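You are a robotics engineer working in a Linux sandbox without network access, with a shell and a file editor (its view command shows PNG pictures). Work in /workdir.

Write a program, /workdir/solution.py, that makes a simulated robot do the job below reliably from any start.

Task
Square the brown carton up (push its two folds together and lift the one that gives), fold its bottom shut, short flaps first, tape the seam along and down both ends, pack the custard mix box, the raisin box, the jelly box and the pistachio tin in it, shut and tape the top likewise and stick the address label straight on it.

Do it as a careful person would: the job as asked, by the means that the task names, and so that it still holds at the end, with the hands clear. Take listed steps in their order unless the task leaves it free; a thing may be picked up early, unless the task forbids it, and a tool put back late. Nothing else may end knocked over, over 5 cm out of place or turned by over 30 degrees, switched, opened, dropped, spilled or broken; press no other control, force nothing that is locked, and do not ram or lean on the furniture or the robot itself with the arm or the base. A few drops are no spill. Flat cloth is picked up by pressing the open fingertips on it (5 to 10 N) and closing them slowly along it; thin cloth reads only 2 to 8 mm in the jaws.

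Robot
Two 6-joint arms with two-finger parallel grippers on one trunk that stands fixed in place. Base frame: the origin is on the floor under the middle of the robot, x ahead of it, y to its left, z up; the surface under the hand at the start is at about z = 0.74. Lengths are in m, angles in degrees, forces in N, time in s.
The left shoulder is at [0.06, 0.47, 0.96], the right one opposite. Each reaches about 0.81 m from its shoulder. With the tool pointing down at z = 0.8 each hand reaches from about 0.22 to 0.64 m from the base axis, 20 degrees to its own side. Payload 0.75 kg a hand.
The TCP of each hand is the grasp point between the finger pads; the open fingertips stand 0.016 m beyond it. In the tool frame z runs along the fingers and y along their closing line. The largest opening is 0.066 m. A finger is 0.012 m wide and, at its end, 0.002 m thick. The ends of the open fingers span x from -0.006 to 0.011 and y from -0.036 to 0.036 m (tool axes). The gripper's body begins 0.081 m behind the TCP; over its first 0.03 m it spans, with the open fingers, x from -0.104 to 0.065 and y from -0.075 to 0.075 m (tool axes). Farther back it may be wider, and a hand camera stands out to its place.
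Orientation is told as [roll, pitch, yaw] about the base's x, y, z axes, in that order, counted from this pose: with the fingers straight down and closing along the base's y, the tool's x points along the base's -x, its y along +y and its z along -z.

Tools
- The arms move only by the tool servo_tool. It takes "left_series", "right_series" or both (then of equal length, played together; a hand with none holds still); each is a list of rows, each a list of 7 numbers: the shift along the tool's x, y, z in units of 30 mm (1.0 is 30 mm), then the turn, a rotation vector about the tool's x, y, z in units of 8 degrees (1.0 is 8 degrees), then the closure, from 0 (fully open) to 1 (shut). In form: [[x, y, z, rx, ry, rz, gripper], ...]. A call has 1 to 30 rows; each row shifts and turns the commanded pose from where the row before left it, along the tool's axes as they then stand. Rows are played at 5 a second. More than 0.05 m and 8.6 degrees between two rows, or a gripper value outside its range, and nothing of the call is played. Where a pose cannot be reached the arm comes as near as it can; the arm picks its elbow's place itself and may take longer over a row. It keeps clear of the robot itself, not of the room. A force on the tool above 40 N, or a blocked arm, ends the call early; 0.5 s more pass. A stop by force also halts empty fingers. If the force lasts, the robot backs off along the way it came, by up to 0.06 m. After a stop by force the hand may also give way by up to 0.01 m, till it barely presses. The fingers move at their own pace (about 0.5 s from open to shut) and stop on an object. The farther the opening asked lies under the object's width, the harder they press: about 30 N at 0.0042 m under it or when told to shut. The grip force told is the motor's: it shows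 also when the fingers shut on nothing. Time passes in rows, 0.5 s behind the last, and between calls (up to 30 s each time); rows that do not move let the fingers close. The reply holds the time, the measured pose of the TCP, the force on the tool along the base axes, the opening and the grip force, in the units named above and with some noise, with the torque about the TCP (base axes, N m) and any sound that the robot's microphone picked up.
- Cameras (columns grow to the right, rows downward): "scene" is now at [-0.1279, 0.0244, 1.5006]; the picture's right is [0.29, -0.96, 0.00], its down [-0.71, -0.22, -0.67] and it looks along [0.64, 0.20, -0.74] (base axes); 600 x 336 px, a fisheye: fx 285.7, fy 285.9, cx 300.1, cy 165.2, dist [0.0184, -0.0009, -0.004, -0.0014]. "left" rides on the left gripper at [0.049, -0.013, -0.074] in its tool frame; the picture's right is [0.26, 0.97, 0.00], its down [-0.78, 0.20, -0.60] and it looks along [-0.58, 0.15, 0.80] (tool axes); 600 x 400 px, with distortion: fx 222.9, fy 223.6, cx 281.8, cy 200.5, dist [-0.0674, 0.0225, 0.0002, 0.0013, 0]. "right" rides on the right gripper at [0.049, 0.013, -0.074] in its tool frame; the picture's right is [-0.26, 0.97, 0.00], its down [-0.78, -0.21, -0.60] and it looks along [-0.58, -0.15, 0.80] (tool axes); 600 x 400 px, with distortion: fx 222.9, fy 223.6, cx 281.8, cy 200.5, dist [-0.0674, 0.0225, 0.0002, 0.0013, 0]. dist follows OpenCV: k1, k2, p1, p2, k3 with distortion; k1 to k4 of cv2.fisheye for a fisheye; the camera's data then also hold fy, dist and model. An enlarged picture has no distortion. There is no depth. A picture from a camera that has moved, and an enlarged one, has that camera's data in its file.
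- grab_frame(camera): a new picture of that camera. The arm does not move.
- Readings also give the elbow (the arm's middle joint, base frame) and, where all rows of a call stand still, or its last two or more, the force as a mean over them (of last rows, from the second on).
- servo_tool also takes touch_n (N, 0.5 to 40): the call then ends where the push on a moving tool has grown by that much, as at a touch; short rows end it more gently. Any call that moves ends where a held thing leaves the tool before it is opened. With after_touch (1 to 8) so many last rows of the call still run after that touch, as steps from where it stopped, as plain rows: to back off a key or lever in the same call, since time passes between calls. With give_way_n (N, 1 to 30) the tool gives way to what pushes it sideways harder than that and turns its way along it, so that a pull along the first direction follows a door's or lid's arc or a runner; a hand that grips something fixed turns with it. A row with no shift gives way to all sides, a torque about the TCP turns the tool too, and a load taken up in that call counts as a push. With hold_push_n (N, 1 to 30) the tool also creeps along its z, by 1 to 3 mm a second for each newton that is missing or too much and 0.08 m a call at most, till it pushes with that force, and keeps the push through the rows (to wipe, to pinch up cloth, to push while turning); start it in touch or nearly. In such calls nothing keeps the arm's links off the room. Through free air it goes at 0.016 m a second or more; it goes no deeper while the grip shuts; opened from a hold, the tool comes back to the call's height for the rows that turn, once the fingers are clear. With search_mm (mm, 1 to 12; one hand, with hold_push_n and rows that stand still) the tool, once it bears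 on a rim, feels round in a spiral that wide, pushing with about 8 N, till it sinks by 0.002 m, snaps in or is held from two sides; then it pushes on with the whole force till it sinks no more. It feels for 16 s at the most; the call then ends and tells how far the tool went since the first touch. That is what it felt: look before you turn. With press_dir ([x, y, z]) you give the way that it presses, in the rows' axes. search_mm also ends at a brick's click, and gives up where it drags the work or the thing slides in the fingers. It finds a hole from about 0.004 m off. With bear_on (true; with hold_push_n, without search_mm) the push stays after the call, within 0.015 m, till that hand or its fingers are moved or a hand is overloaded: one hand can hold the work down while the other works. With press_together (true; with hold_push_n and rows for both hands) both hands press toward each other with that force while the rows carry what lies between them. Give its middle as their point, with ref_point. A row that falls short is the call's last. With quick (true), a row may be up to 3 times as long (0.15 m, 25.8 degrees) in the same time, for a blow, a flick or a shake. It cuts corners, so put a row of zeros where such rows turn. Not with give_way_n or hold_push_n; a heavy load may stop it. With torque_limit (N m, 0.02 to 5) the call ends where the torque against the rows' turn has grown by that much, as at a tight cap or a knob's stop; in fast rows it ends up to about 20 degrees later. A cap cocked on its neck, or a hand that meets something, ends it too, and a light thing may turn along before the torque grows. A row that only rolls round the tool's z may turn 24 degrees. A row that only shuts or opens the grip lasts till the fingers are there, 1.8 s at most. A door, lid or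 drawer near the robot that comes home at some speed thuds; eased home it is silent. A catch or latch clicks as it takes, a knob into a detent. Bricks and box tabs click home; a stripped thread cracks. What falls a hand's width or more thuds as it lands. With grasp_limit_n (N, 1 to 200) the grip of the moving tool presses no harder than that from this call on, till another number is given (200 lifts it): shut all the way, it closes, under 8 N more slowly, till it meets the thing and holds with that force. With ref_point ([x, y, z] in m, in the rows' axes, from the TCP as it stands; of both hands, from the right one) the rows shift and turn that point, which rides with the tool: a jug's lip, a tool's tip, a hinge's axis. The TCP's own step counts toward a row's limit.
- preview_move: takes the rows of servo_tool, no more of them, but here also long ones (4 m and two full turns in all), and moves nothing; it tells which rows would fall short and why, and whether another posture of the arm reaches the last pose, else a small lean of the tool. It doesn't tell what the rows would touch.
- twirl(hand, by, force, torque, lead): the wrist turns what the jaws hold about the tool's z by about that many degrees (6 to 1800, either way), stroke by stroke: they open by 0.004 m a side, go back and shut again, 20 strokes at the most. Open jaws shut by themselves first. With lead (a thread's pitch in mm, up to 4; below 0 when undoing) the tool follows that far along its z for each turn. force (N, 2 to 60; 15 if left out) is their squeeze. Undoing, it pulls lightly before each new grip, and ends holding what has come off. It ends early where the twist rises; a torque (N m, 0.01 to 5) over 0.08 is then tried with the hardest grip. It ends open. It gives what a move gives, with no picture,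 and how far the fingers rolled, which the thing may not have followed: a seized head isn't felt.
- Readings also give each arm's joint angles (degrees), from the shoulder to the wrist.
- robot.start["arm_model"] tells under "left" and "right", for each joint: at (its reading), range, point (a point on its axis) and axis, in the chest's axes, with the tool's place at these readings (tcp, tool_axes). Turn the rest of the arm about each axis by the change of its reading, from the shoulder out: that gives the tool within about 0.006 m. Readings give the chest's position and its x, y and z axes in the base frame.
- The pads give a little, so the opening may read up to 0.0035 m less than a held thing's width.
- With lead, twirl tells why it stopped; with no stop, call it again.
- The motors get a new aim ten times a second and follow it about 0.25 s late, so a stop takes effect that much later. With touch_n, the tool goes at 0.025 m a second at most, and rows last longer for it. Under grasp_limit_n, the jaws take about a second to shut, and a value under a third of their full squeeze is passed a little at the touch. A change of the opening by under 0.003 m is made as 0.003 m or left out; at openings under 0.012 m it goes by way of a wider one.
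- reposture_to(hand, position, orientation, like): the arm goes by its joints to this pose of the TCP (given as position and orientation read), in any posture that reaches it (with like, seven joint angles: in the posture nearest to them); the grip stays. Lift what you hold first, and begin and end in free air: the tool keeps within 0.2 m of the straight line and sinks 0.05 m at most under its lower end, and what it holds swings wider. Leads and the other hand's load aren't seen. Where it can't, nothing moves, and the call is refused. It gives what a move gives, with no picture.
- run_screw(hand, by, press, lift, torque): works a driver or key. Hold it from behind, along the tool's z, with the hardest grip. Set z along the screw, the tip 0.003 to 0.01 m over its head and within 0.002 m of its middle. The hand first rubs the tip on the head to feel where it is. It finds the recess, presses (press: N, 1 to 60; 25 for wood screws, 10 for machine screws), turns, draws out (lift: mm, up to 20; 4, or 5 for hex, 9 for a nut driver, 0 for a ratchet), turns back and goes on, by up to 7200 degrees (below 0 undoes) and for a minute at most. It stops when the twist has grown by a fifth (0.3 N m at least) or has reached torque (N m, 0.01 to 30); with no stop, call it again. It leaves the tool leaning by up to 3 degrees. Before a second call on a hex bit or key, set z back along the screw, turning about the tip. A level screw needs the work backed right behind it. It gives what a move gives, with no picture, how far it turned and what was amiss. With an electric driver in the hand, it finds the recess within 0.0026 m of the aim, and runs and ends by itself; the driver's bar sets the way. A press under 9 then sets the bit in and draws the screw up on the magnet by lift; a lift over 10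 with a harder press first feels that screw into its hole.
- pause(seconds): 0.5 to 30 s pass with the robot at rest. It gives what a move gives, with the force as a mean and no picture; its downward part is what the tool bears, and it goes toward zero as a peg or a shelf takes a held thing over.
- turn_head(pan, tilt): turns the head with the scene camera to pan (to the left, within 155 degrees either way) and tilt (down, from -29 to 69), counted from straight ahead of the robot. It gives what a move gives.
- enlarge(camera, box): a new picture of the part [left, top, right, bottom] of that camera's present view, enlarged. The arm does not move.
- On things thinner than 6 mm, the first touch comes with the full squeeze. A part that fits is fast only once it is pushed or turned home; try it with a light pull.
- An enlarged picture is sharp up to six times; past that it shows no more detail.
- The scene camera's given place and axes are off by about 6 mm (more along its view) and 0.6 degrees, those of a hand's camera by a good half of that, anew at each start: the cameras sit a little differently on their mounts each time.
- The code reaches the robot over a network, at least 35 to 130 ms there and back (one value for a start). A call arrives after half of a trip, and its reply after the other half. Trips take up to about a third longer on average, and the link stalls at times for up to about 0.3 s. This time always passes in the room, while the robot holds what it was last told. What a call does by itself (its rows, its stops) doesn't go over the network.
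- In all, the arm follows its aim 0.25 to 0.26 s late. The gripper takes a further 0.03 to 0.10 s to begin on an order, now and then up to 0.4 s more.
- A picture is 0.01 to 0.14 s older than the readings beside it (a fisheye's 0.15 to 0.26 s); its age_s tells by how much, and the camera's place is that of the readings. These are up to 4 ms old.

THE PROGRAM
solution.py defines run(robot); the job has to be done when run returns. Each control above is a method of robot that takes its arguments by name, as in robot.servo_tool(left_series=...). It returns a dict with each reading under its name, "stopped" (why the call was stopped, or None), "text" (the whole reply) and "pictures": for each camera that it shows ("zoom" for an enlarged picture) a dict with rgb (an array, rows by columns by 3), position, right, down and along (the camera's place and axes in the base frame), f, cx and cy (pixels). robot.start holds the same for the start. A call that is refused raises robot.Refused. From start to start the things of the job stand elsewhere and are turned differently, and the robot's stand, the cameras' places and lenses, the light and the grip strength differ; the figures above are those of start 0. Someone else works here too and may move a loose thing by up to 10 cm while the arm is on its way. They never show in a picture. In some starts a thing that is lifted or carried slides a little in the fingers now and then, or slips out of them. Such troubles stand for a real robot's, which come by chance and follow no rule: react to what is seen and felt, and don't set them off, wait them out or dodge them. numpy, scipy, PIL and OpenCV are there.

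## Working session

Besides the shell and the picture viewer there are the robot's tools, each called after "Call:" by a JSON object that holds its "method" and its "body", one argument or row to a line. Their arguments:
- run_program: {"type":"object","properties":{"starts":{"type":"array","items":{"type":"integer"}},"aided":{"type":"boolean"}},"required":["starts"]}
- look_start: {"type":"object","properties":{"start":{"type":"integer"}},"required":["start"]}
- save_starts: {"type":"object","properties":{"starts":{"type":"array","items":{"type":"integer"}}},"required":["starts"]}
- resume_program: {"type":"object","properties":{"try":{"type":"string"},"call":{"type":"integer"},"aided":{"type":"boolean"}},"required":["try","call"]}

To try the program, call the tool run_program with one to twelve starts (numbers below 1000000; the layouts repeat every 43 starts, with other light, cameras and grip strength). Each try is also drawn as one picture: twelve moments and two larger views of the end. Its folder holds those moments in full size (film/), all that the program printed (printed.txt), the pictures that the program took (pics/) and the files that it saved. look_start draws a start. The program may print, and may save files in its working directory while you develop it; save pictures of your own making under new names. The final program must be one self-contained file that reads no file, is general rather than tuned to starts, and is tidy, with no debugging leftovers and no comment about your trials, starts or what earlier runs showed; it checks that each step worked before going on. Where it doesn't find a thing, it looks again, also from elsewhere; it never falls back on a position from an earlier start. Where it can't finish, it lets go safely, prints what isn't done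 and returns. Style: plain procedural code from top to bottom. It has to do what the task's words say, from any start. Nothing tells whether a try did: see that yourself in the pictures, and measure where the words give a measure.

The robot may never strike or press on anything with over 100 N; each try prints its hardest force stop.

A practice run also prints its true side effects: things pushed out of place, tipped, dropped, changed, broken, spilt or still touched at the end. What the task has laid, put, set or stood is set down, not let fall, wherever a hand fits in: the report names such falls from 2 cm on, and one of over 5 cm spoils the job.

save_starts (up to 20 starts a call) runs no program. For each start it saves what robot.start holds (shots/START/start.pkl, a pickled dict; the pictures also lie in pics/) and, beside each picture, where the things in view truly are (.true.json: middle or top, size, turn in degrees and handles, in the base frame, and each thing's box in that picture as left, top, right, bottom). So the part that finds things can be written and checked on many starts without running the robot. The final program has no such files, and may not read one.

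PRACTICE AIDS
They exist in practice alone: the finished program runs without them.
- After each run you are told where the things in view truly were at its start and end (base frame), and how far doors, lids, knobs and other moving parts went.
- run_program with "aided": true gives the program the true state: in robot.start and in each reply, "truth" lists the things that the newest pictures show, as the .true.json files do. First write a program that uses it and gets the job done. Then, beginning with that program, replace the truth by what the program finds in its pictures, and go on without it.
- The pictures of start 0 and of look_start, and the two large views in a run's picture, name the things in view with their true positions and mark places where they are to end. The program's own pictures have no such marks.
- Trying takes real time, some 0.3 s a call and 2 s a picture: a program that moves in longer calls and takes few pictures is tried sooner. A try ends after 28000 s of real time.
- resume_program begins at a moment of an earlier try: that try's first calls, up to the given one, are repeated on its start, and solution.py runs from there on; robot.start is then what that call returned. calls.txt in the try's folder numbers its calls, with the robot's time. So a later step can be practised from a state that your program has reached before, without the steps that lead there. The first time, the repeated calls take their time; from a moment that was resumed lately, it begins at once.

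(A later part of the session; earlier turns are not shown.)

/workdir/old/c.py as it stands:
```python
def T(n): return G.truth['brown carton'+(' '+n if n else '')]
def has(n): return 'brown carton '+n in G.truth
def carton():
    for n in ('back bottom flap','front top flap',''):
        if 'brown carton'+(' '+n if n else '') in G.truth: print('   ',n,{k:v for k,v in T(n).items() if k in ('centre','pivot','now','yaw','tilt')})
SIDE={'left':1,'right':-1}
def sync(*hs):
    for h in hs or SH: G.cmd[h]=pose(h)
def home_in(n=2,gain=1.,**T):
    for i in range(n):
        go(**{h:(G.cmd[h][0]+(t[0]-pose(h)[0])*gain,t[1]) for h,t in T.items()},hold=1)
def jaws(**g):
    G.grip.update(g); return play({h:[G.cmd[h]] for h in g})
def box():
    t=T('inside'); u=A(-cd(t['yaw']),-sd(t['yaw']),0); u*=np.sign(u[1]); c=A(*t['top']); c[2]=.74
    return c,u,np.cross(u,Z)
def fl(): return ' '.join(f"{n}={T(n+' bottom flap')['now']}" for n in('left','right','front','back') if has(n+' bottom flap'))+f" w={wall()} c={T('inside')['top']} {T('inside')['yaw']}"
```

```bash
cd /workdir && ls && wc -l s/*.py x/*.py && cat s/10_base.py
```

```text
b.py
cal.py
col.py
dbg.py
dl.py
dry.py
l.sh
lay.py
m.sh
montage.py
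old
ortho.py
pics
runs
s
shots
solution.py
start0
tail.py
v
vz.py
x
  382 s/10_base.py
  182 s/20_vision.py
   59 s/25_survey.py
  244 s/30_carton.py
    3 x/a.py
    9 x/c.py
    4 x/d.py
   82 x/g.py
   26 x/p.py
    9 x/track.py
 1000 total
import cv2
import numpy as np
from scipy import ndimage, optimize
from scipy.spatial.transform import Rotation

X, Y, Z = np.eye(3)
HANDS = ('left', 'right')
SIDE = {'left': 1, 'right': -1}
TABLE = 0.74

state = {}
arms = {}


# ---------------------------------------------------------------- geometry

def vec(*values):
    return np.array(values, float)


def unit(v):
    return v / np.linalg.norm(v)


def sin(degrees):
    return np.sin(np.radians(degrees))


def cos(degrees):
    return np.cos(np.radians(degrees))


def rot(axis, degrees):
    return Rotation.from_rotvec(unit(axis) * np.radians(degrees)).as_matrix()


def rotvec(matrix):
    return np.degrees(Rotation.from_matrix(matrix).as_rotvec())


def heading(v):
    return np.degrees(np.arctan2(v[1], v[0]))


def wrap(degrees, period=360):
    return (degrees + period / 2) % period - period / 2


def tool_axes(z, x):
    """Tool axes with the fingers along z and the camera's side towards x."""
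    z = unit(z)
    x = unit(x - z * (z @ x))
    return np.column_stack([x, np.cross(z, x), z])


# ---------------------------------------------------------------- arm model
# A pose is (place of the fingertips, tool axes).

DOWN = np.diag([-1.0, 1.0, -1.0])
UPPER_ARM, FOREARM, HAND, TIP = 0.3059, 0.3, 0.2157, 0.016
JOINT_LOW = vec(-172, -102, 5, -172, -103, -172)
JOINT_HIGH = vec(172, 68, 175, 172, 124, 172)
JOINT_LAG = vec(0.1, 0.66, 0.37, 0.2, 0.22, 0.15)
JOINT_STIFFNESS = vec(68, 240, 220, 55, 70, 10)
OUTLINE = np.array([(x, side * y, z) for side in (-1, 1) for x, y, z in (
    (0, 0.036, 0), (0.066, 0.025, -0.086), (0.066, 0.025, -0.116), (0, 0.08, -0.097), (0, 0.08, -0.141),
    (-0.106, 0.025, -0.097), (-0.106, 0.025, -0.166), (0.03, 0.03, -0.25), (-0.03, 0.03, -0.25))])


def shoulder(hand):
    return vec(0.06, 0.47 * SIDE[hand], 0.96)


def joint_signs(hand):
    return vec(-SIDE[hand], 1, 1, -SIDE[hand], 1, -SIDE[hand])


def chain(hand, joints):
    """Pose, joint axes and points on those axes at these joint angles."""
    q = joints * joint_signs(hand)
    waist = rot(Z, q[0])
    elbow = shoulder(hand) + waist @ rot(Y, q[1] + 11.31) @ Z * UPPER_ARM
    forearm = waist @ rot(Y, q[1] + q[2] - 90)
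    wrist = elbow + forearm @ X * FOREARM
    bent = forearm @ rot(X, q[3]) @ rot(Y, q[4])
    axes = np.array([Z, waist @ Y, waist @ Y, forearm @ X, bent @ Y, bent @ X])
    points = np.array([shoulder(hand), shoulder(hand), elbow, wrist, wrist, wrist])
    pose = (wrist + bent @ X * HAND, bent @ rot(X, q[5]) @ rot(Y, -90) @ DOWN)
    return pose, axes * joint_signs(hand)[:, None], points


def flip(joints):
    """The same pose with the wrist bent the other way."""
    return joints * vec(1, 1, 1, 1, -1, 1) + vec(0, 0, 0, 180, 0, 180)


def solve(hand, pose, near=None):
    """Joint angles for a pose: nearest to `near`, else with the wrist bent down."""
    wrist = pose[0] - HAND * pose[1][:, 2] - shoulder(hand)
    out, far = np.hypot(wrist[0], wrist[1]), np.linalg.norm(wrist)
    if far > UPPER_ARM + FOREARM - 0.004:
        return None
    lean = np.arctan2(out, wrist[2]) - np.arccos(
        (UPPER_ARM ** 2 + far ** 2 - FOREARM ** 2) / (2 * UPPER_ARM * far))
    pitch = np.degrees(np.arctan2(UPPER_ARM * np.cos(lean) - wrist[2], out - UPPER_ARM * np.sin(lean)))
    lift = np.degrees(lean) - 11.31
    rest = (rot(Z, heading(wrist)) @ rot(Y, pitch)).T @ pose[1] @ DOWN @ rot(Y, 90)
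    roll, bend, twist = Rotation.from_matrix(rest).as_euler('XYX', degrees=True)
    q = vec(heading(wrist), lift, pitch + 90 - lift, roll, bend, twist) * joint_signs(hand)
    if near is None:
        return q
    return min((near + wrap(c - near) for c in (q, flip(q))), key=lambda c: np.abs(c - near).sum())


def allowed(joints):
    return joints is not None and (joints > JOINT_LOW).all() and (joints < JOINT_HIGH).all()


# ---------------------------------------------------------------- moving

def note(reply):
    state['reply'] = reply
    return reply


def told_joints(hand):
    return np.delete(state['reply'][hand + '_joint angles'], 2)


def told_pose(hand):
    axes = Rotation.from_euler('xyz', state['reply'][hand + '_orientation'], degrees=True).as_matrix() @ DOWN
    return vec(*state['reply'][hand + '_position']) + axes[:, 2] * TIP, axes


def corrected(hand, pose, joints, offset):
    """Where a pose that rides on the hand truly is, when the joints stand off their readings by `offset`."""
    (told, told_axes), (true, true_axes) = chain(hand, joints)[0], chain(hand, joints + offset)[0]
    turn = true_axes @ told_axes.T
    return true + turn @ (pose[0] - told), turn @ pose[1]


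def read_joints(hand):
    return told_joints(hand) + arms[hand]['offset']


def read_pose(hand):
    return corrected(hand, told_pose(hand), told_joints(hand), arms[hand]['offset'])


def read_gap(hand):
    return state['reply'][hand + '_finger_gap']


def read_force(hand):
    return vec(*state['reply'][hand + '_force'])


def rest_at_reading(hand):
    arms[hand].update(aim=read_pose(hand), sent=told_pose(hand), joints=read_joints(hand), way=np.zeros(6))


def wake_up(robot):
    state.update(robot=robot, heap=(np.zeros(3), 0, 0),
                 mounts={camera: np.zeros(6) for camera in HANDS + ('scene',)})
    note(robot.start)
    for hand in HANDS:
        arms[hand] = {'grip': 0.0, 'sag': vec(0, -0.3, 0.05, 0, -0.14, 0), 'push': np.zeros(3),
                      'point': np.zeros(3), 'load': np.zeros((1, 3)), 'offset': np.zeros(6)}
        rest_at_reading(hand)


def step_count(a, b, speed, turn):
    steps = max(np.linalg.norm(b[0] - a[0]) / speed, np.linalg.norm(rotvec(a[1].T @ b[1])) / turn)
    return max(1, int(np.ceil(steps - 1e-6)))


def between(a, b, share):
    turn = Rotation.from_rotvec(np.radians(rotvec(a[1].T @ b[1])) * share).as_matrix()
    return a[0] + (b[0] - a[0]) * share, a[1] @ turn


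def row_between(a, b, grip):
    shift = (b[0] - b[1][:, 2] * TIP) - (a[0] - a[1][:, 2] * TIP)
    return [float(v) for v in (*(a[1].T @ shift / 0.03), *(rotvec(a[1].T @ b[1]) / 8), grip)]


def commands(hand, path, push):
    """Poses that lead the soft, sticking joints along the path while the tip pushes."""
    arm = arms[hand]
    joints, way, poses = arm['joints'], arm['way'].copy(), []
    mark = read_joints(hand) if not arm['push'].any() and not push.any() else joints
    for count, pose in enumerate(path, 1):
        joints = solve(hand, pose, joints)
        if not allowed(joints):
            raise RuntimeError(f'the {hand} hand cannot reach {np.round(pose[0], 3)}')
        moving = np.abs(joints - mark) > 0.15
        way, mark = np.where(moving, np.sign(joints - mark), way), np.where(moving, joints, mark)
        _, axes, points = chain(hand, joints)
        force = arm['push'] + (push - arm['push']) * count / len(path)
        give = np.degrees(np.cross(axes, pose[0] + pose[1] @ arm['point'] - points) @ force / JOINT_STIFFNESS)
        poses.append(chain(hand, joints - arm['offset'] + way * JOINT_LAG + arm['sag'] + give)[0])
    return poses, joints, way


def play(paths, free=True, push=None, **options):
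    """Plays one pose a row. In free air the lag that is left is learned as sag."""
    push = {hand: (push or {}).get(hand, np.zeros(3)) for hand in paths}
    plans = {hand: commands(hand, paths[hand], push[hand]) for hand in paths}
    rows = {hand: [] for hand in paths}
    last = {hand: arms[hand]['sent'] for hand in paths}
    for index in range(len(next(iter(paths.values())))):
        steps = max(step_count(last[hand], plans[hand][0][index], 0.046, 8.4) for hand in paths)
        for hand in paths:
            poses = [between(last[hand], plans[hand][0][index], k / steps) for k in range(steps + 1)]
            rows[hand] += [row_between(a, b, arms[hand]['grip']) for a, b in zip(poses, poses[1:])]
            last[hand] = poses[-1]
    for first in range(0, len(next(iter(rows.values()))), 30):
        series = {hand + '_series': rows[hand][first:first + 30] for hand in paths}
        reply = note(state['robot'].servo_tool(**series, **options))
        if reply['stopped']:
            for hand in paths:
                rest_at_reading(hand)
                arms[hand]['push'] = np.zeros(3)
            return False
    for hand in paths:
        arm = arms[hand]
        arm.update(aim=paths[hand][-1], sent=last[hand], joints=plans[hand][1], way=plans[hand][2], push=push[hand])
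        if (free is True or free == hand) and not push[hand].any():
            arm['sag'] = arm['sag'] + 0.8 * np.clip(arm['joints'] - read_joints(hand), -2.5, 2.5)
    return True


def as_lists(left, right):
    goals = {hand: goal for hand, goal in zip(HANDS, (left, right)) if goal is not None}
    goals = {hand: goal if isinstance(goal, list) else [goal] for hand, goal in goals.items()}
    longest = max(len(goal) for goal in goals.values())
    return {hand: goal + goal[-1:] * (longest - len(goal)) for hand, goal in goals.items()}


def move(left=None, right=None, speed=0.03, turn=7, wait=1, **options):
    """Straight lines through the given poses; speed and turn are per row."""
    goals = as_lists(left, right)
    paths = {hand: [arms[hand]['aim']] for hand in goals}
    for stage in zip(*goals.values()):
        steps = max(step_count(paths[hand][-1], goal, speed, turn) for hand, goal in zip(goals, stage))
        for hand, goal in zip(goals, stage):
            start = paths[hand][-1]
            paths[hand] += [between(start, goal, k / steps) for k in range(1, steps + 1)]
    return play({hand: path[1:] + path[-1:] * wait for hand, path in paths.items()}, **options)


def clears(hand, joints):
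    """Whether the hand and its load pass over the things on the table."""
    place, axes = chain(hand, joints)[0]
    points = place + np.vstack([OUTLINE, arms[hand]['load']]) @ axes.T
    middle, radius, top = state['heap']
    near = np.linalg.norm((points - middle)[:, :2], axis=1) < radius
    return (points[:, 2] > TABLE + np.where(near, max(top + 0.025, 0.11), 0.11)).all()


def swing(left=None, right=None, turn=7, wait=1, flipped=(), **options):
    """Even joint motion to the given poses: up, over the things on the table and down."""
    goals = {hand: goal for hand, goal in zip(HANDS, (left, right)) if goal is not None}
    ends, paths = {}, {}
    for hand, goal in goals.items():
        end = solve(hand, goal)
        ends[hand] = wrap(flip(end)) if hand in flipped and end is not None else end
        if not allowed(ends[hand]):
            raise RuntimeError(f'the {hand} hand cannot reach {np.round(goal[0], 3)}')
    steps = max(max(step_count(arms[hand]['aim'], goal, 0.03, turn),
                    int(np.abs(ends[hand] - arms[hand]['joints']).max() / turn) + 1) for hand, goal in goals.items())
    lift = vec(0, -1.5, 0, 0, 0, 0)
    for hand in goals:
        line = np.linspace(arms[hand]['joints'], ends[hand], steps + 1)
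        need = np.array([next((k for k in range(30) if clears(hand, q + lift * k) or not allowed(q + lift * (k + 1))), 30)
                         for q in line])
        need = (need[None] - np.abs(np.arange(steps + 1)[None] - np.arange(steps + 1)[:, None])).max(1)
        route = [line[0] + lift * k for k in range(2, need[0], 2)] + list(line + need[:, None] * lift)
        paths[hand] = [chain(hand, q)[0] for q in route + [line[-1] + lift * k for k in range(need[-1] - 1, -1, -2)]]
        paths[hand].append(goals[hand])
    longest = max(len(path) for path in paths.values()) + wait - 1
    done = play({hand: path + path[-1:] * (longest - len(path)) for hand, path in paths.items()}, **options)
    for hand in goals:
        if done and np.abs(read_joints(hand) - ends[hand]).max() > 45:
            reposture(hand, ends[hand])
    return done


def reposture(hand, joints):
    told = joints - arms[hand]['offset']
    place, axes = chain(hand, told)[0]
    note(state['robot'].reposture_to(
        hand=hand, position=(place - axes[:, 2] * TIP).tolist(), like=np.insert(told, 2, 0).tolist(),
        orientation=Rotation.from_matrix(axes @ DOWN).as_euler('xyz', degrees=True).tolist()))
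    arms[hand].update(aim=chain(hand, joints)[0], sent=(place, axes), joints=joints, way=np.zeros(6))


def shifted(hand, shift):
    return arms[hand]['aim'][0] + shift, arms[hand]['aim'][1]


def settle(*hands):
    """Takes out what is left of the lag, in free air."""
    for _ in range(2):
        late = [h for h in hands if np.linalg.norm(read_pose(h)[0] - arms[h]['aim'][0]) > 0.002]
        if late:
            move(**{hand: arms[hand]['aim'] for hand in late})


def jaws(left=None, right=None, **options):
    """Sets the closure, 0 open to 1 shut, and leaves the arms as they are."""
    series = {}
    for hand, closure in zip(HANDS, (left, right)):
        if closure is not None:
            arms[hand]['grip'] = float(closure)
            series[hand + '_series'] = [[0.0] * 6 + [float(closure)]]
    if note(state['robot'].servo_tool(**series, **options))['stopped']:
        for name in series:
            rest_at_reading(name.split('_')[0])


def pause(seconds):
    note(state['robot'].pause(seconds=seconds))


# ---------------------------------------------------------------- cameras

def turn_head(pan, tilt):
    note(state['robot'].turn_head(pan=float(pan), tilt=float(tilt)))


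def placed(picture, mount, offset=None):
    """The picture with its camera where it truly is; a mount is a shift and a turn in the camera's own axes."""
    pose = picture['told']
    if picture['camera'] in HANDS:
        pose = corrected(picture['camera'], pose, picture['joints'], offset)
    frame = pose[1] @ picture['frame']
    axes = frame @ Rotation.from_rotvec(np.radians(mount[3:])).as_matrix() @ frame.T @ pose[1]
    return dict(picture, position=pose[0] + frame @ mount[:3], right=axes[:, 0], down=axes[:, 1], along=axes[:, 2])


def received(picture, camera, whole=None):
    axes = np.column_stack([picture['right'], picture['down'], picture['along']])
    axes = Rotation.from_matrix(axes).as_matrix()
    picture = dict(picture, camera=camera, told=(vec(*picture['position']), axes),
                   frame=np.eye(3) if whole is None else axes.T @ whole['told'][1],
                   joints=told_joints(camera) if camera in HANDS else None)
    picture = placed(picture, state['mounts'][camera], arms[camera]['offset'] if camera in HANDS else None)
    return develop(picture, None if whole is None else whole['white'])


def grab(camera):
    return received(state['robot'].grab_frame(camera=camera)['pictures'][camera], camera)


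def project(picture, points):
    offset = np.asarray(points) - picture['position']
    x, y, z = offset @ picture['right'], offset @ picture['down'], offset @ picture['along']
    k = picture.get('dist')
    if picture.get('model') == 'fisheye':
        radius = np.hypot(x, y) + 1e-12
        angle = np.arctan2(radius, z)
        scale = angle * np.polyval([k[3], k[2], k[1], k[0], 1], angle ** 2) / radius
        a, b = x * scale, y * scale
    else:
        a, b = x / np.maximum(z, 1e-3), y / np.maximum(z, 1e-3)
        if picture.get('model') == 'radial':
            r2 = np.minimum(a * a + b * b, 6)
            scale = np.polyval([k[4], k[1], k[0], 1], r2)
            a, b = (a * scale + 2 * k[2] * a * b + k[3] * (r2 + 2 * a * a),
                    b * scale + k[2] * (r2 + 2 * b * b) + 2 * k[3] * a * b)
    return np.stack([picture['cx'] + picture['f'] * a, picture['cy'] + picture.get('fy', picture['f']) * b], -1)


def enlarge(picture, point, radius):
    """A sharper picture of what lies within that radius of a point."""
    height, width = picture['rgb'].shape[:2]
    half = np.clip(radius * picture['f'] / np.linalg.norm(point - picture['position']), 20, height / 2 - 1)
    u, v = np.clip(project(picture, point), half, (width - half, height - half))
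    box = [int(u - half), int(v - half), int(u + half), int(v + half)]
    zoom = state['robot'].enlarge(camera=picture['camera'], box=box)['pictures']['zoom']
    return received(zoom, picture['camera'], picture)
```

```bash
cd /workdir && cat s/20_vision.py s/25_survey.py x/c.py
```

```text
# ---------------------------------------------------------------- seeing
# A shape is a list of (colour, corners) pairs, each a convex solid.

HUES = {'brown': (67, 13, 0.24), 'yellow': (82, 9, 0.6), 'red': (36, 12, 0.45), 'orange': (67, 12, 0.62),
        'green': (150, 32, 0.16), 'purple': (-31, 35, 0.14)}


def in_view(picture, points):
    height, width = picture['rgb'].shape[:2]
    pixels = project(picture, points)
    offset = points - picture['position']
    ahead = offset @ picture['along'] > 0.25 * np.linalg.norm(offset, axis=-1)
    return pixels, ahead & (pixels > 0).all(-1) & (pixels < (width - 1, height - 1)).all(-1)


def sample(image, pixels):
    flat = pixels.reshape(-1, 2)
    return ndimage.map_coordinates(image, [flat[:, 1], flat[:, 0]], order=1, cval=np.nan).reshape(pixels.shape[:-1])


def table_colour(picture):
    grid = np.stack(np.meshgrid(np.arange(0.22, 0.62, 0.01), np.arange(-0.55, 0.45, 0.01), [TABLE]), -1).reshape(-1, 3)
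    pixels, seen = in_view(picture, grid)
    if seen.sum() < 40:
        return vec(215, 182, 146)
    colours = picture['rgb'][pixels[seen, 1].astype(int), pixels[seen, 0].astype(int)].astype(float)
    return np.median(colours[colours.min(1) >= 0.8 * np.percentile(colours.min(1), 95)], 0)


def develop(picture, white=None):
    """Adds hue, saturation and brightness, all counted from the colour of the table."""
    picture = dict(picture, white=table_colour(picture) if white is None else white)
    light = cv2.GaussianBlur(picture['rgb'].astype(np.float32), (0, 0), 0.7) / picture['white'].astype(np.float32)
    red, green, blue = np.moveaxis(np.log(light + 0.04), -1, 0)
    a, b = (red - green) / 2 ** 0.5, (red + green - 2 * blue) / 6 ** 0.5
    picture.update(hue=np.degrees(np.arctan2(b, a)), saturation=np.hypot(a, b), value=light.max(-1), pale=light.min(-1))
    return picture


def likeness(picture, colour):
    """How much each pixel looks like that colour, 0 to 1."""
    if colour not in picture:
        hue, spread, strength = HUES[colour]
        picture[colour] = (np.clip(2 - np.abs(wrap(picture['hue'] - hue)) / spread * 1.2, 0, 1)
                           * np.clip(picture['saturation'] / strength * 1.3 - 0.55, 0, 1)
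                           * np.clip(picture['value'] / 0.06 - 1, 0, 1))
        if colour == 'brown':
            picture[colour] *= np.clip((0.75 - picture['saturation']) / 0.1, 0, 1)
    return picture[colour]


def block(middle, along, size):
    """Corners of an upright block with its top's middle at that point."""
    return np.array([middle + along * size[0] * a + np.cross(along, Z) * size[1] * b - Z * size[2] * c
                     for a in (-0.5, 0.5) for b in (-0.5, 0.5) for c in (0, 1)])


def drum(middle, axis, radius, length):
    """Corners of a cylinder that reaches from that point against its axis."""
    spoke = unit(np.cross(axis, vec(0.6, 0.7, 0.4))) * radius
    ring = np.array([middle + spoke * cos(a) + np.cross(axis, spoke) * sin(a) for a in range(0, 360, 15)])
    return np.vstack([ring, ring - axis * length])


def contour(picture, shape, spacing):
    """Points along the shape's outline, as (solid, corner, next corner, share), with their outward normals."""
    hulls, found, normals = [], [], []
    for _, corners in shape:
        offset = corners - picture['position']
        flat = np.stack([offset @ picture['right'], offset @ picture['down']], -1)
        flat = (flat / np.maximum(offset @ picture['along'], 0.01)[:, None] * picture['f']).astype(np.float32)
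        hulls.append((flat, cv2.convexHull(flat, returnPoints=False)[:, 0]))
    for number, (flat, order) in enumerate(hulls):
        corners = shape[number][1]
        for i, j in zip(order, np.roll(order, -1)):
            count = min(40, max(1, int(np.linalg.norm(flat[j] - flat[i]) / spacing)))
            shares = (np.arange(count) + 0.5) / count
            points = corners[i] + shares[:, None] * (corners[j] - corners[i])
            pixels, seen = in_view(picture, points)
            way = project(picture, points + (corners[j] - corners[i]) * 0.01) - pixels
            normal = way[:, ::-1] * (1, -1) / (np.linalg.norm(way, axis=1, keepdims=True) + 1e-9)
            depths = (corners[[i, j]] - picture['position']) @ picture['along']
            for share, out, inside in zip(shares, normal, seen):
                k = share * depths[1] / (depths[0] + share * (depths[1] - depths[0]))
                spot = tuple(map(float, flat[i] + k * (flat[j] - flat[i]) + out * 2))
                if inside and not any(cv2.pointPolygonTest(other[hull], spot, False) > 0
                                      for n, (other, hull) in enumerate(hulls) if n != number):
                    found.append((number, i, j, share))
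                    normals.append(out)
    return found, np.array(normals).reshape(-1, 2)


def contour_points(shape, found):
    first = np.cumsum([0] + [len(corners) for _, corners in shape])
    corners = np.vstack([corners for _, corners in shape])
    number, i, j = np.array(found)[:, :3].astype(int).T
    share = np.array(found)[:, 3:]
    return corners[first[number] + i] * (1 - share) + corners[first[number] + j] * share


def match_edges(picture, shape, reach):
    """For each point of the outline, the nearby pixel where the shape's colour ends."""
    depth = np.linalg.norm(shape[0][1].mean(0) - picture['position'])
    found, normals = contour(picture, shape, max(2.5, 0.005 * picture['f'] / depth))
    if not found:
        return [], normals, normals, 0
    points = contour_points(shape, found)
    pixels = project(picture, points)
    reach = np.maximum(2.0, reach * picture['f'] / np.linalg.norm(points - picture['position'], axis=1))
    steps = np.arange(-np.ceil(reach.max()) - 4, np.ceil(reach.max()) + 4.1, 0.5)
    lines = pixels[:, None] + normals[:, None] * steps[:, None]
    profiles = np.zeros(lines.shape[:2])
    for number, (colour, _) in enumerate(shape):
        mine = np.array([entry[0] == number for entry in found])
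        profiles[mine] = sample(likeness(picture, colour), lines[mine])
    fall = -ndimage.gaussian_filter1d(profiles, 2.4, order=1, mode='nearest') * 6
    score = np.nan_to_num(fall) * (np.abs(steps) <= reach[:, None]) * (1 - 0.3 * np.abs(steps) / reach[:, None])
    best = np.clip(score.argmax(1), 1, len(steps) - 8)
    rows = np.arange(len(found))
    before, peak, after = (np.nan_to_num(fall[rows, best + k]) for k in (-1, 0, 1))
    offset = steps[best] + 0.25 * np.clip((after - before) / np.maximum(2 * peak - before - after, 1e-6), -1, 1)
    lit = sample(picture['value'], lines[rows, best + 7]) > 0.3
    hidden = ~(sample(picture['value'], pixels + normals * 3) > 0.3)
    good = (peak > 0.35) & lit
    return ([entry for entry, keep in zip(found, good) if keep], normals[good],
            (pixels + normals * offset[:, None])[good], int((good | ~hidden).sum()))


def fit(scene, guess, spread, reaches=(0.02, 0.012, 0.006, 0.004)):
    """Moves the numbers of a scene, a function that gives (picture, shape) pairs, till the outlines fit.

    Gives the numbers, and the share and the count of the outline's visible points that lie on an edge.
    """
    guess, spread = np.array(guess, float), np.array(spread, float)
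    numbers, close, visible = guess, 0, 1
    for reach in reaches:
        matches = [match_edges(picture, shape, reach) for picture, shape in scene(numbers)]

        def misses(values):
            return np.concatenate([np.zeros(0)] + [
                ((project(picture, contour_points(shape, found)) - targets) * normals).sum(1)
                for (picture, shape), (found, normals, targets, _) in zip(scene(values), matches) if found])

        now = misses(numbers)
        slopes = np.column_stack([(misses(numbers + step * 0.01) - now) / 0.01 for step in np.diag(spread)])
        for _ in range(5):
            weights = 0.3 / (1 + (now / (reach * 200)) ** 2)
            step = np.linalg.solve(slopes.T @ (slopes * weights[:, None]) + np.eye(len(guess)),
                                   slopes.T @ (now * weights) + (numbers - guess) / spread)
            numbers = numbers - step * spread
            now = misses(numbers)
        close, visible = int((np.abs(now) < 1.5).sum()), max(1, sum(match[3] for match in matches))
    return numbers, close / visible, close


def search(picture, colour, size, height, middle, reach):
    """Best place for a level rectangle of that colour: its x, y and heading, and how well it is filled."""
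    cell = max(0.003, size[1] / 40)
    marks = np.arange(-reach - size[0], reach + size[0], cell)
    grid = np.stack(np.meshgrid(middle[0] + marks, middle[1] + marks, [height], indexing='ij'), -1)[:, :, 0]
    pixels, seen = in_view(picture, grid)
    seen &= (grid[..., 0] > 0.17) & (grid[..., 0] < 0.68)
    plan = np.where(seen, np.nan_to_num(sample(likeness(picture, colour), pixels)), 0).astype(np.float32)
    within = np.linalg.norm(grid[..., :2] - middle[:2], axis=-1) < reach
    half = int(size[0] / cell)
    x, y = np.mgrid[-half:half + 1, -half:half + 1] * cell
    best = (-1, None)
    for yaw in range(0, 180, 6):
        edge = np.maximum(np.abs(x * cos(yaw) + y * sin(yaw)) - size[0] / 2, np.abs(y * cos(yaw) - x * sin(yaw)) - size[1] / 2)
        inside, ring = edge < 0, (edge > 0) & (edge < size[1] * 0.3)
        scores = cv2.filter2D(plan, -1, (inside / inside.sum() - 0.7 * ring / ring.sum()).astype(np.float32)) * within
        i, j = np.unravel_index(scores.argmax(), scores.shape)
        if scores[i, j] > best[0]:
            best = (scores[i, j], vec(*grid[i, j, :2], yaw))
    return best[1], best[0]


def looking_at(hand, point, back, distance, side):
    """The pose whose camera looks at a point from the direction `back`, with the camera's side towards `side`."""
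    camera, view = vec(0.049, -0.013 * SIDE[hand], -0.074 - TIP), vec(-0.58, 0.15 * SIDE[hand], 0.8)
    axes = tool_axes(-back, side) @ tool_axes(view, X).T
    return point + unit(back) * distance - axes @ camera, axes
# ---------------------------------------------------------------- the things and the first survey
# A place on the table is (x, y, heading).

GOODS = {'custard mix box': ('yellow', (0.095, 0.052, 0.042)), 'pistachio tin': ('green', (0.055, 0.055, 0.043)),
         'jelly box': ('red', (0.078, 0.05, 0.028)), 'raisin box': ('purple', (0.072, 0.046, 0.03))}
BOARD = TABLE + 0.01
PARKED = {'left': (vec(0.33, 0.5, 1.0), DOWN), 'right': (vec(0.3, -0.64, 1.0), DOWN)}


def park(*hands):
    swing(**{hand: PARKED[hand] for hand in hands})


def frame_at(place, height=TABLE):
    """Middle and lengthwise direction of a thing at that place."""
    return vec(place[0], place[1], height), vec(cos(place[2]), sin(place[2]), 0)


def goods_shape(name, place, foot):
    colour, size = GOODS[name]
    top, along = frame_at(place, foot + size[2])
    return [(colour, drum(top, Z, size[0] / 2, size[2]) if 'tin' in name else block(top, along, size))]


def flat_shape(place):
    middle, along = frame_at(place)
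    return [('brown', block(middle + along * 0.075 + Z * 0.003, along, (0.21, 0.259, 0.003))),
            ('brown', block(middle + along * 0.105 + Z * 0.009, along, (0.15, 0.249, 0.006))),
            ('brown', block(middle - along * 0.075 + Z * 0.0125, along, (0.21, 0.259, 0.003))),
            ('brown', block(middle - along * 0.105 + Z * 0.009, along, (0.15, 0.249, 0.006)))]


def gun_shape(middle, axes):
    x, y, z = axes.T
    handle = np.array([middle + x * a + y * (b - 0.017) + z * c
                       for a in (-0.153, -0.022) for b in (-0.013, 0.013) for c in (-0.013, 0.013)])
    return [('orange', drum(middle + x * 0.036 + y * 0.008 + z * 0.024, z, 0.055, 0.048)), ('red', handle)]


def lying_gun(place):
    return gun_shape(vec(place[0], place[1], TABLE + 0.029), rot(Z, place[2]))


def survey_poses(hand, targets, count):
    """Poses that look at the targets from postures as unlike each other as may be."""
    options = []
    for target in targets:
        for bearing in range(0, 360, 45):
            for rise in (45, 72):
                for roll in range(20, 360, 60):
                    pose = looking_at(hand, target, rot(Z, bearing) @ (X * cos(rise) + Z * sin(rise)), 0.28, rot(Z, roll) @ X)
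                    q = solve(hand, pose)
                    if (allowed(q) and 28 < q[4] < 112 and 40 < q[2] < 135 and np.abs(q[[3, 5]]).max() < 130
                            and 0.22 < pose[0][0] < 0.52 and clears(hand, q)):
                        options.append((q * (2, 2, 2, 1, 1, 0.6), pose))
    chosen = [min(options, key=lambda option: option[0][3] ** 2 + option[0][5] ** 2)]
    while len(chosen) < count:
        chosen.append(max(options, key=lambda option: min(np.linalg.norm(option[0] - q) for q, _ in chosen)))
    return [pose for _, pose in sorted(chosen, key=lambda option: option[0][5])]
def main():
    park(*HANDS); turn_head(-4,52); out=[]; p=grab('scene'); out.append(p)
    g=np.mean([TR[n]['centre'] for n in GOODS],0); c=vec(*T('back wall')['centre'])+Y*.075
    G=vec(*TR['red tape gun']['centre']) if 'red tape gun' in TR else vec(.47,-.45,.77)
    out+=[enlarge(p,g,.17),enlarge(p,c,.23),enlarge(p,G,.17)]
    for hand,tg in(('left',[g,(g+c)/2]),('right',[c,G,(g+c)/2])):
        for pose in survey_poses(hand,tg,7): swing(**{hand:pose},wait=3); out.append(grab(hand))
        park(hand)
    pickle.dump(([{k:v for k,v in p.items() if k not in('hue','saturation','value','pale')} for p in out],TR),open('cal.pkl','wb'))
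```

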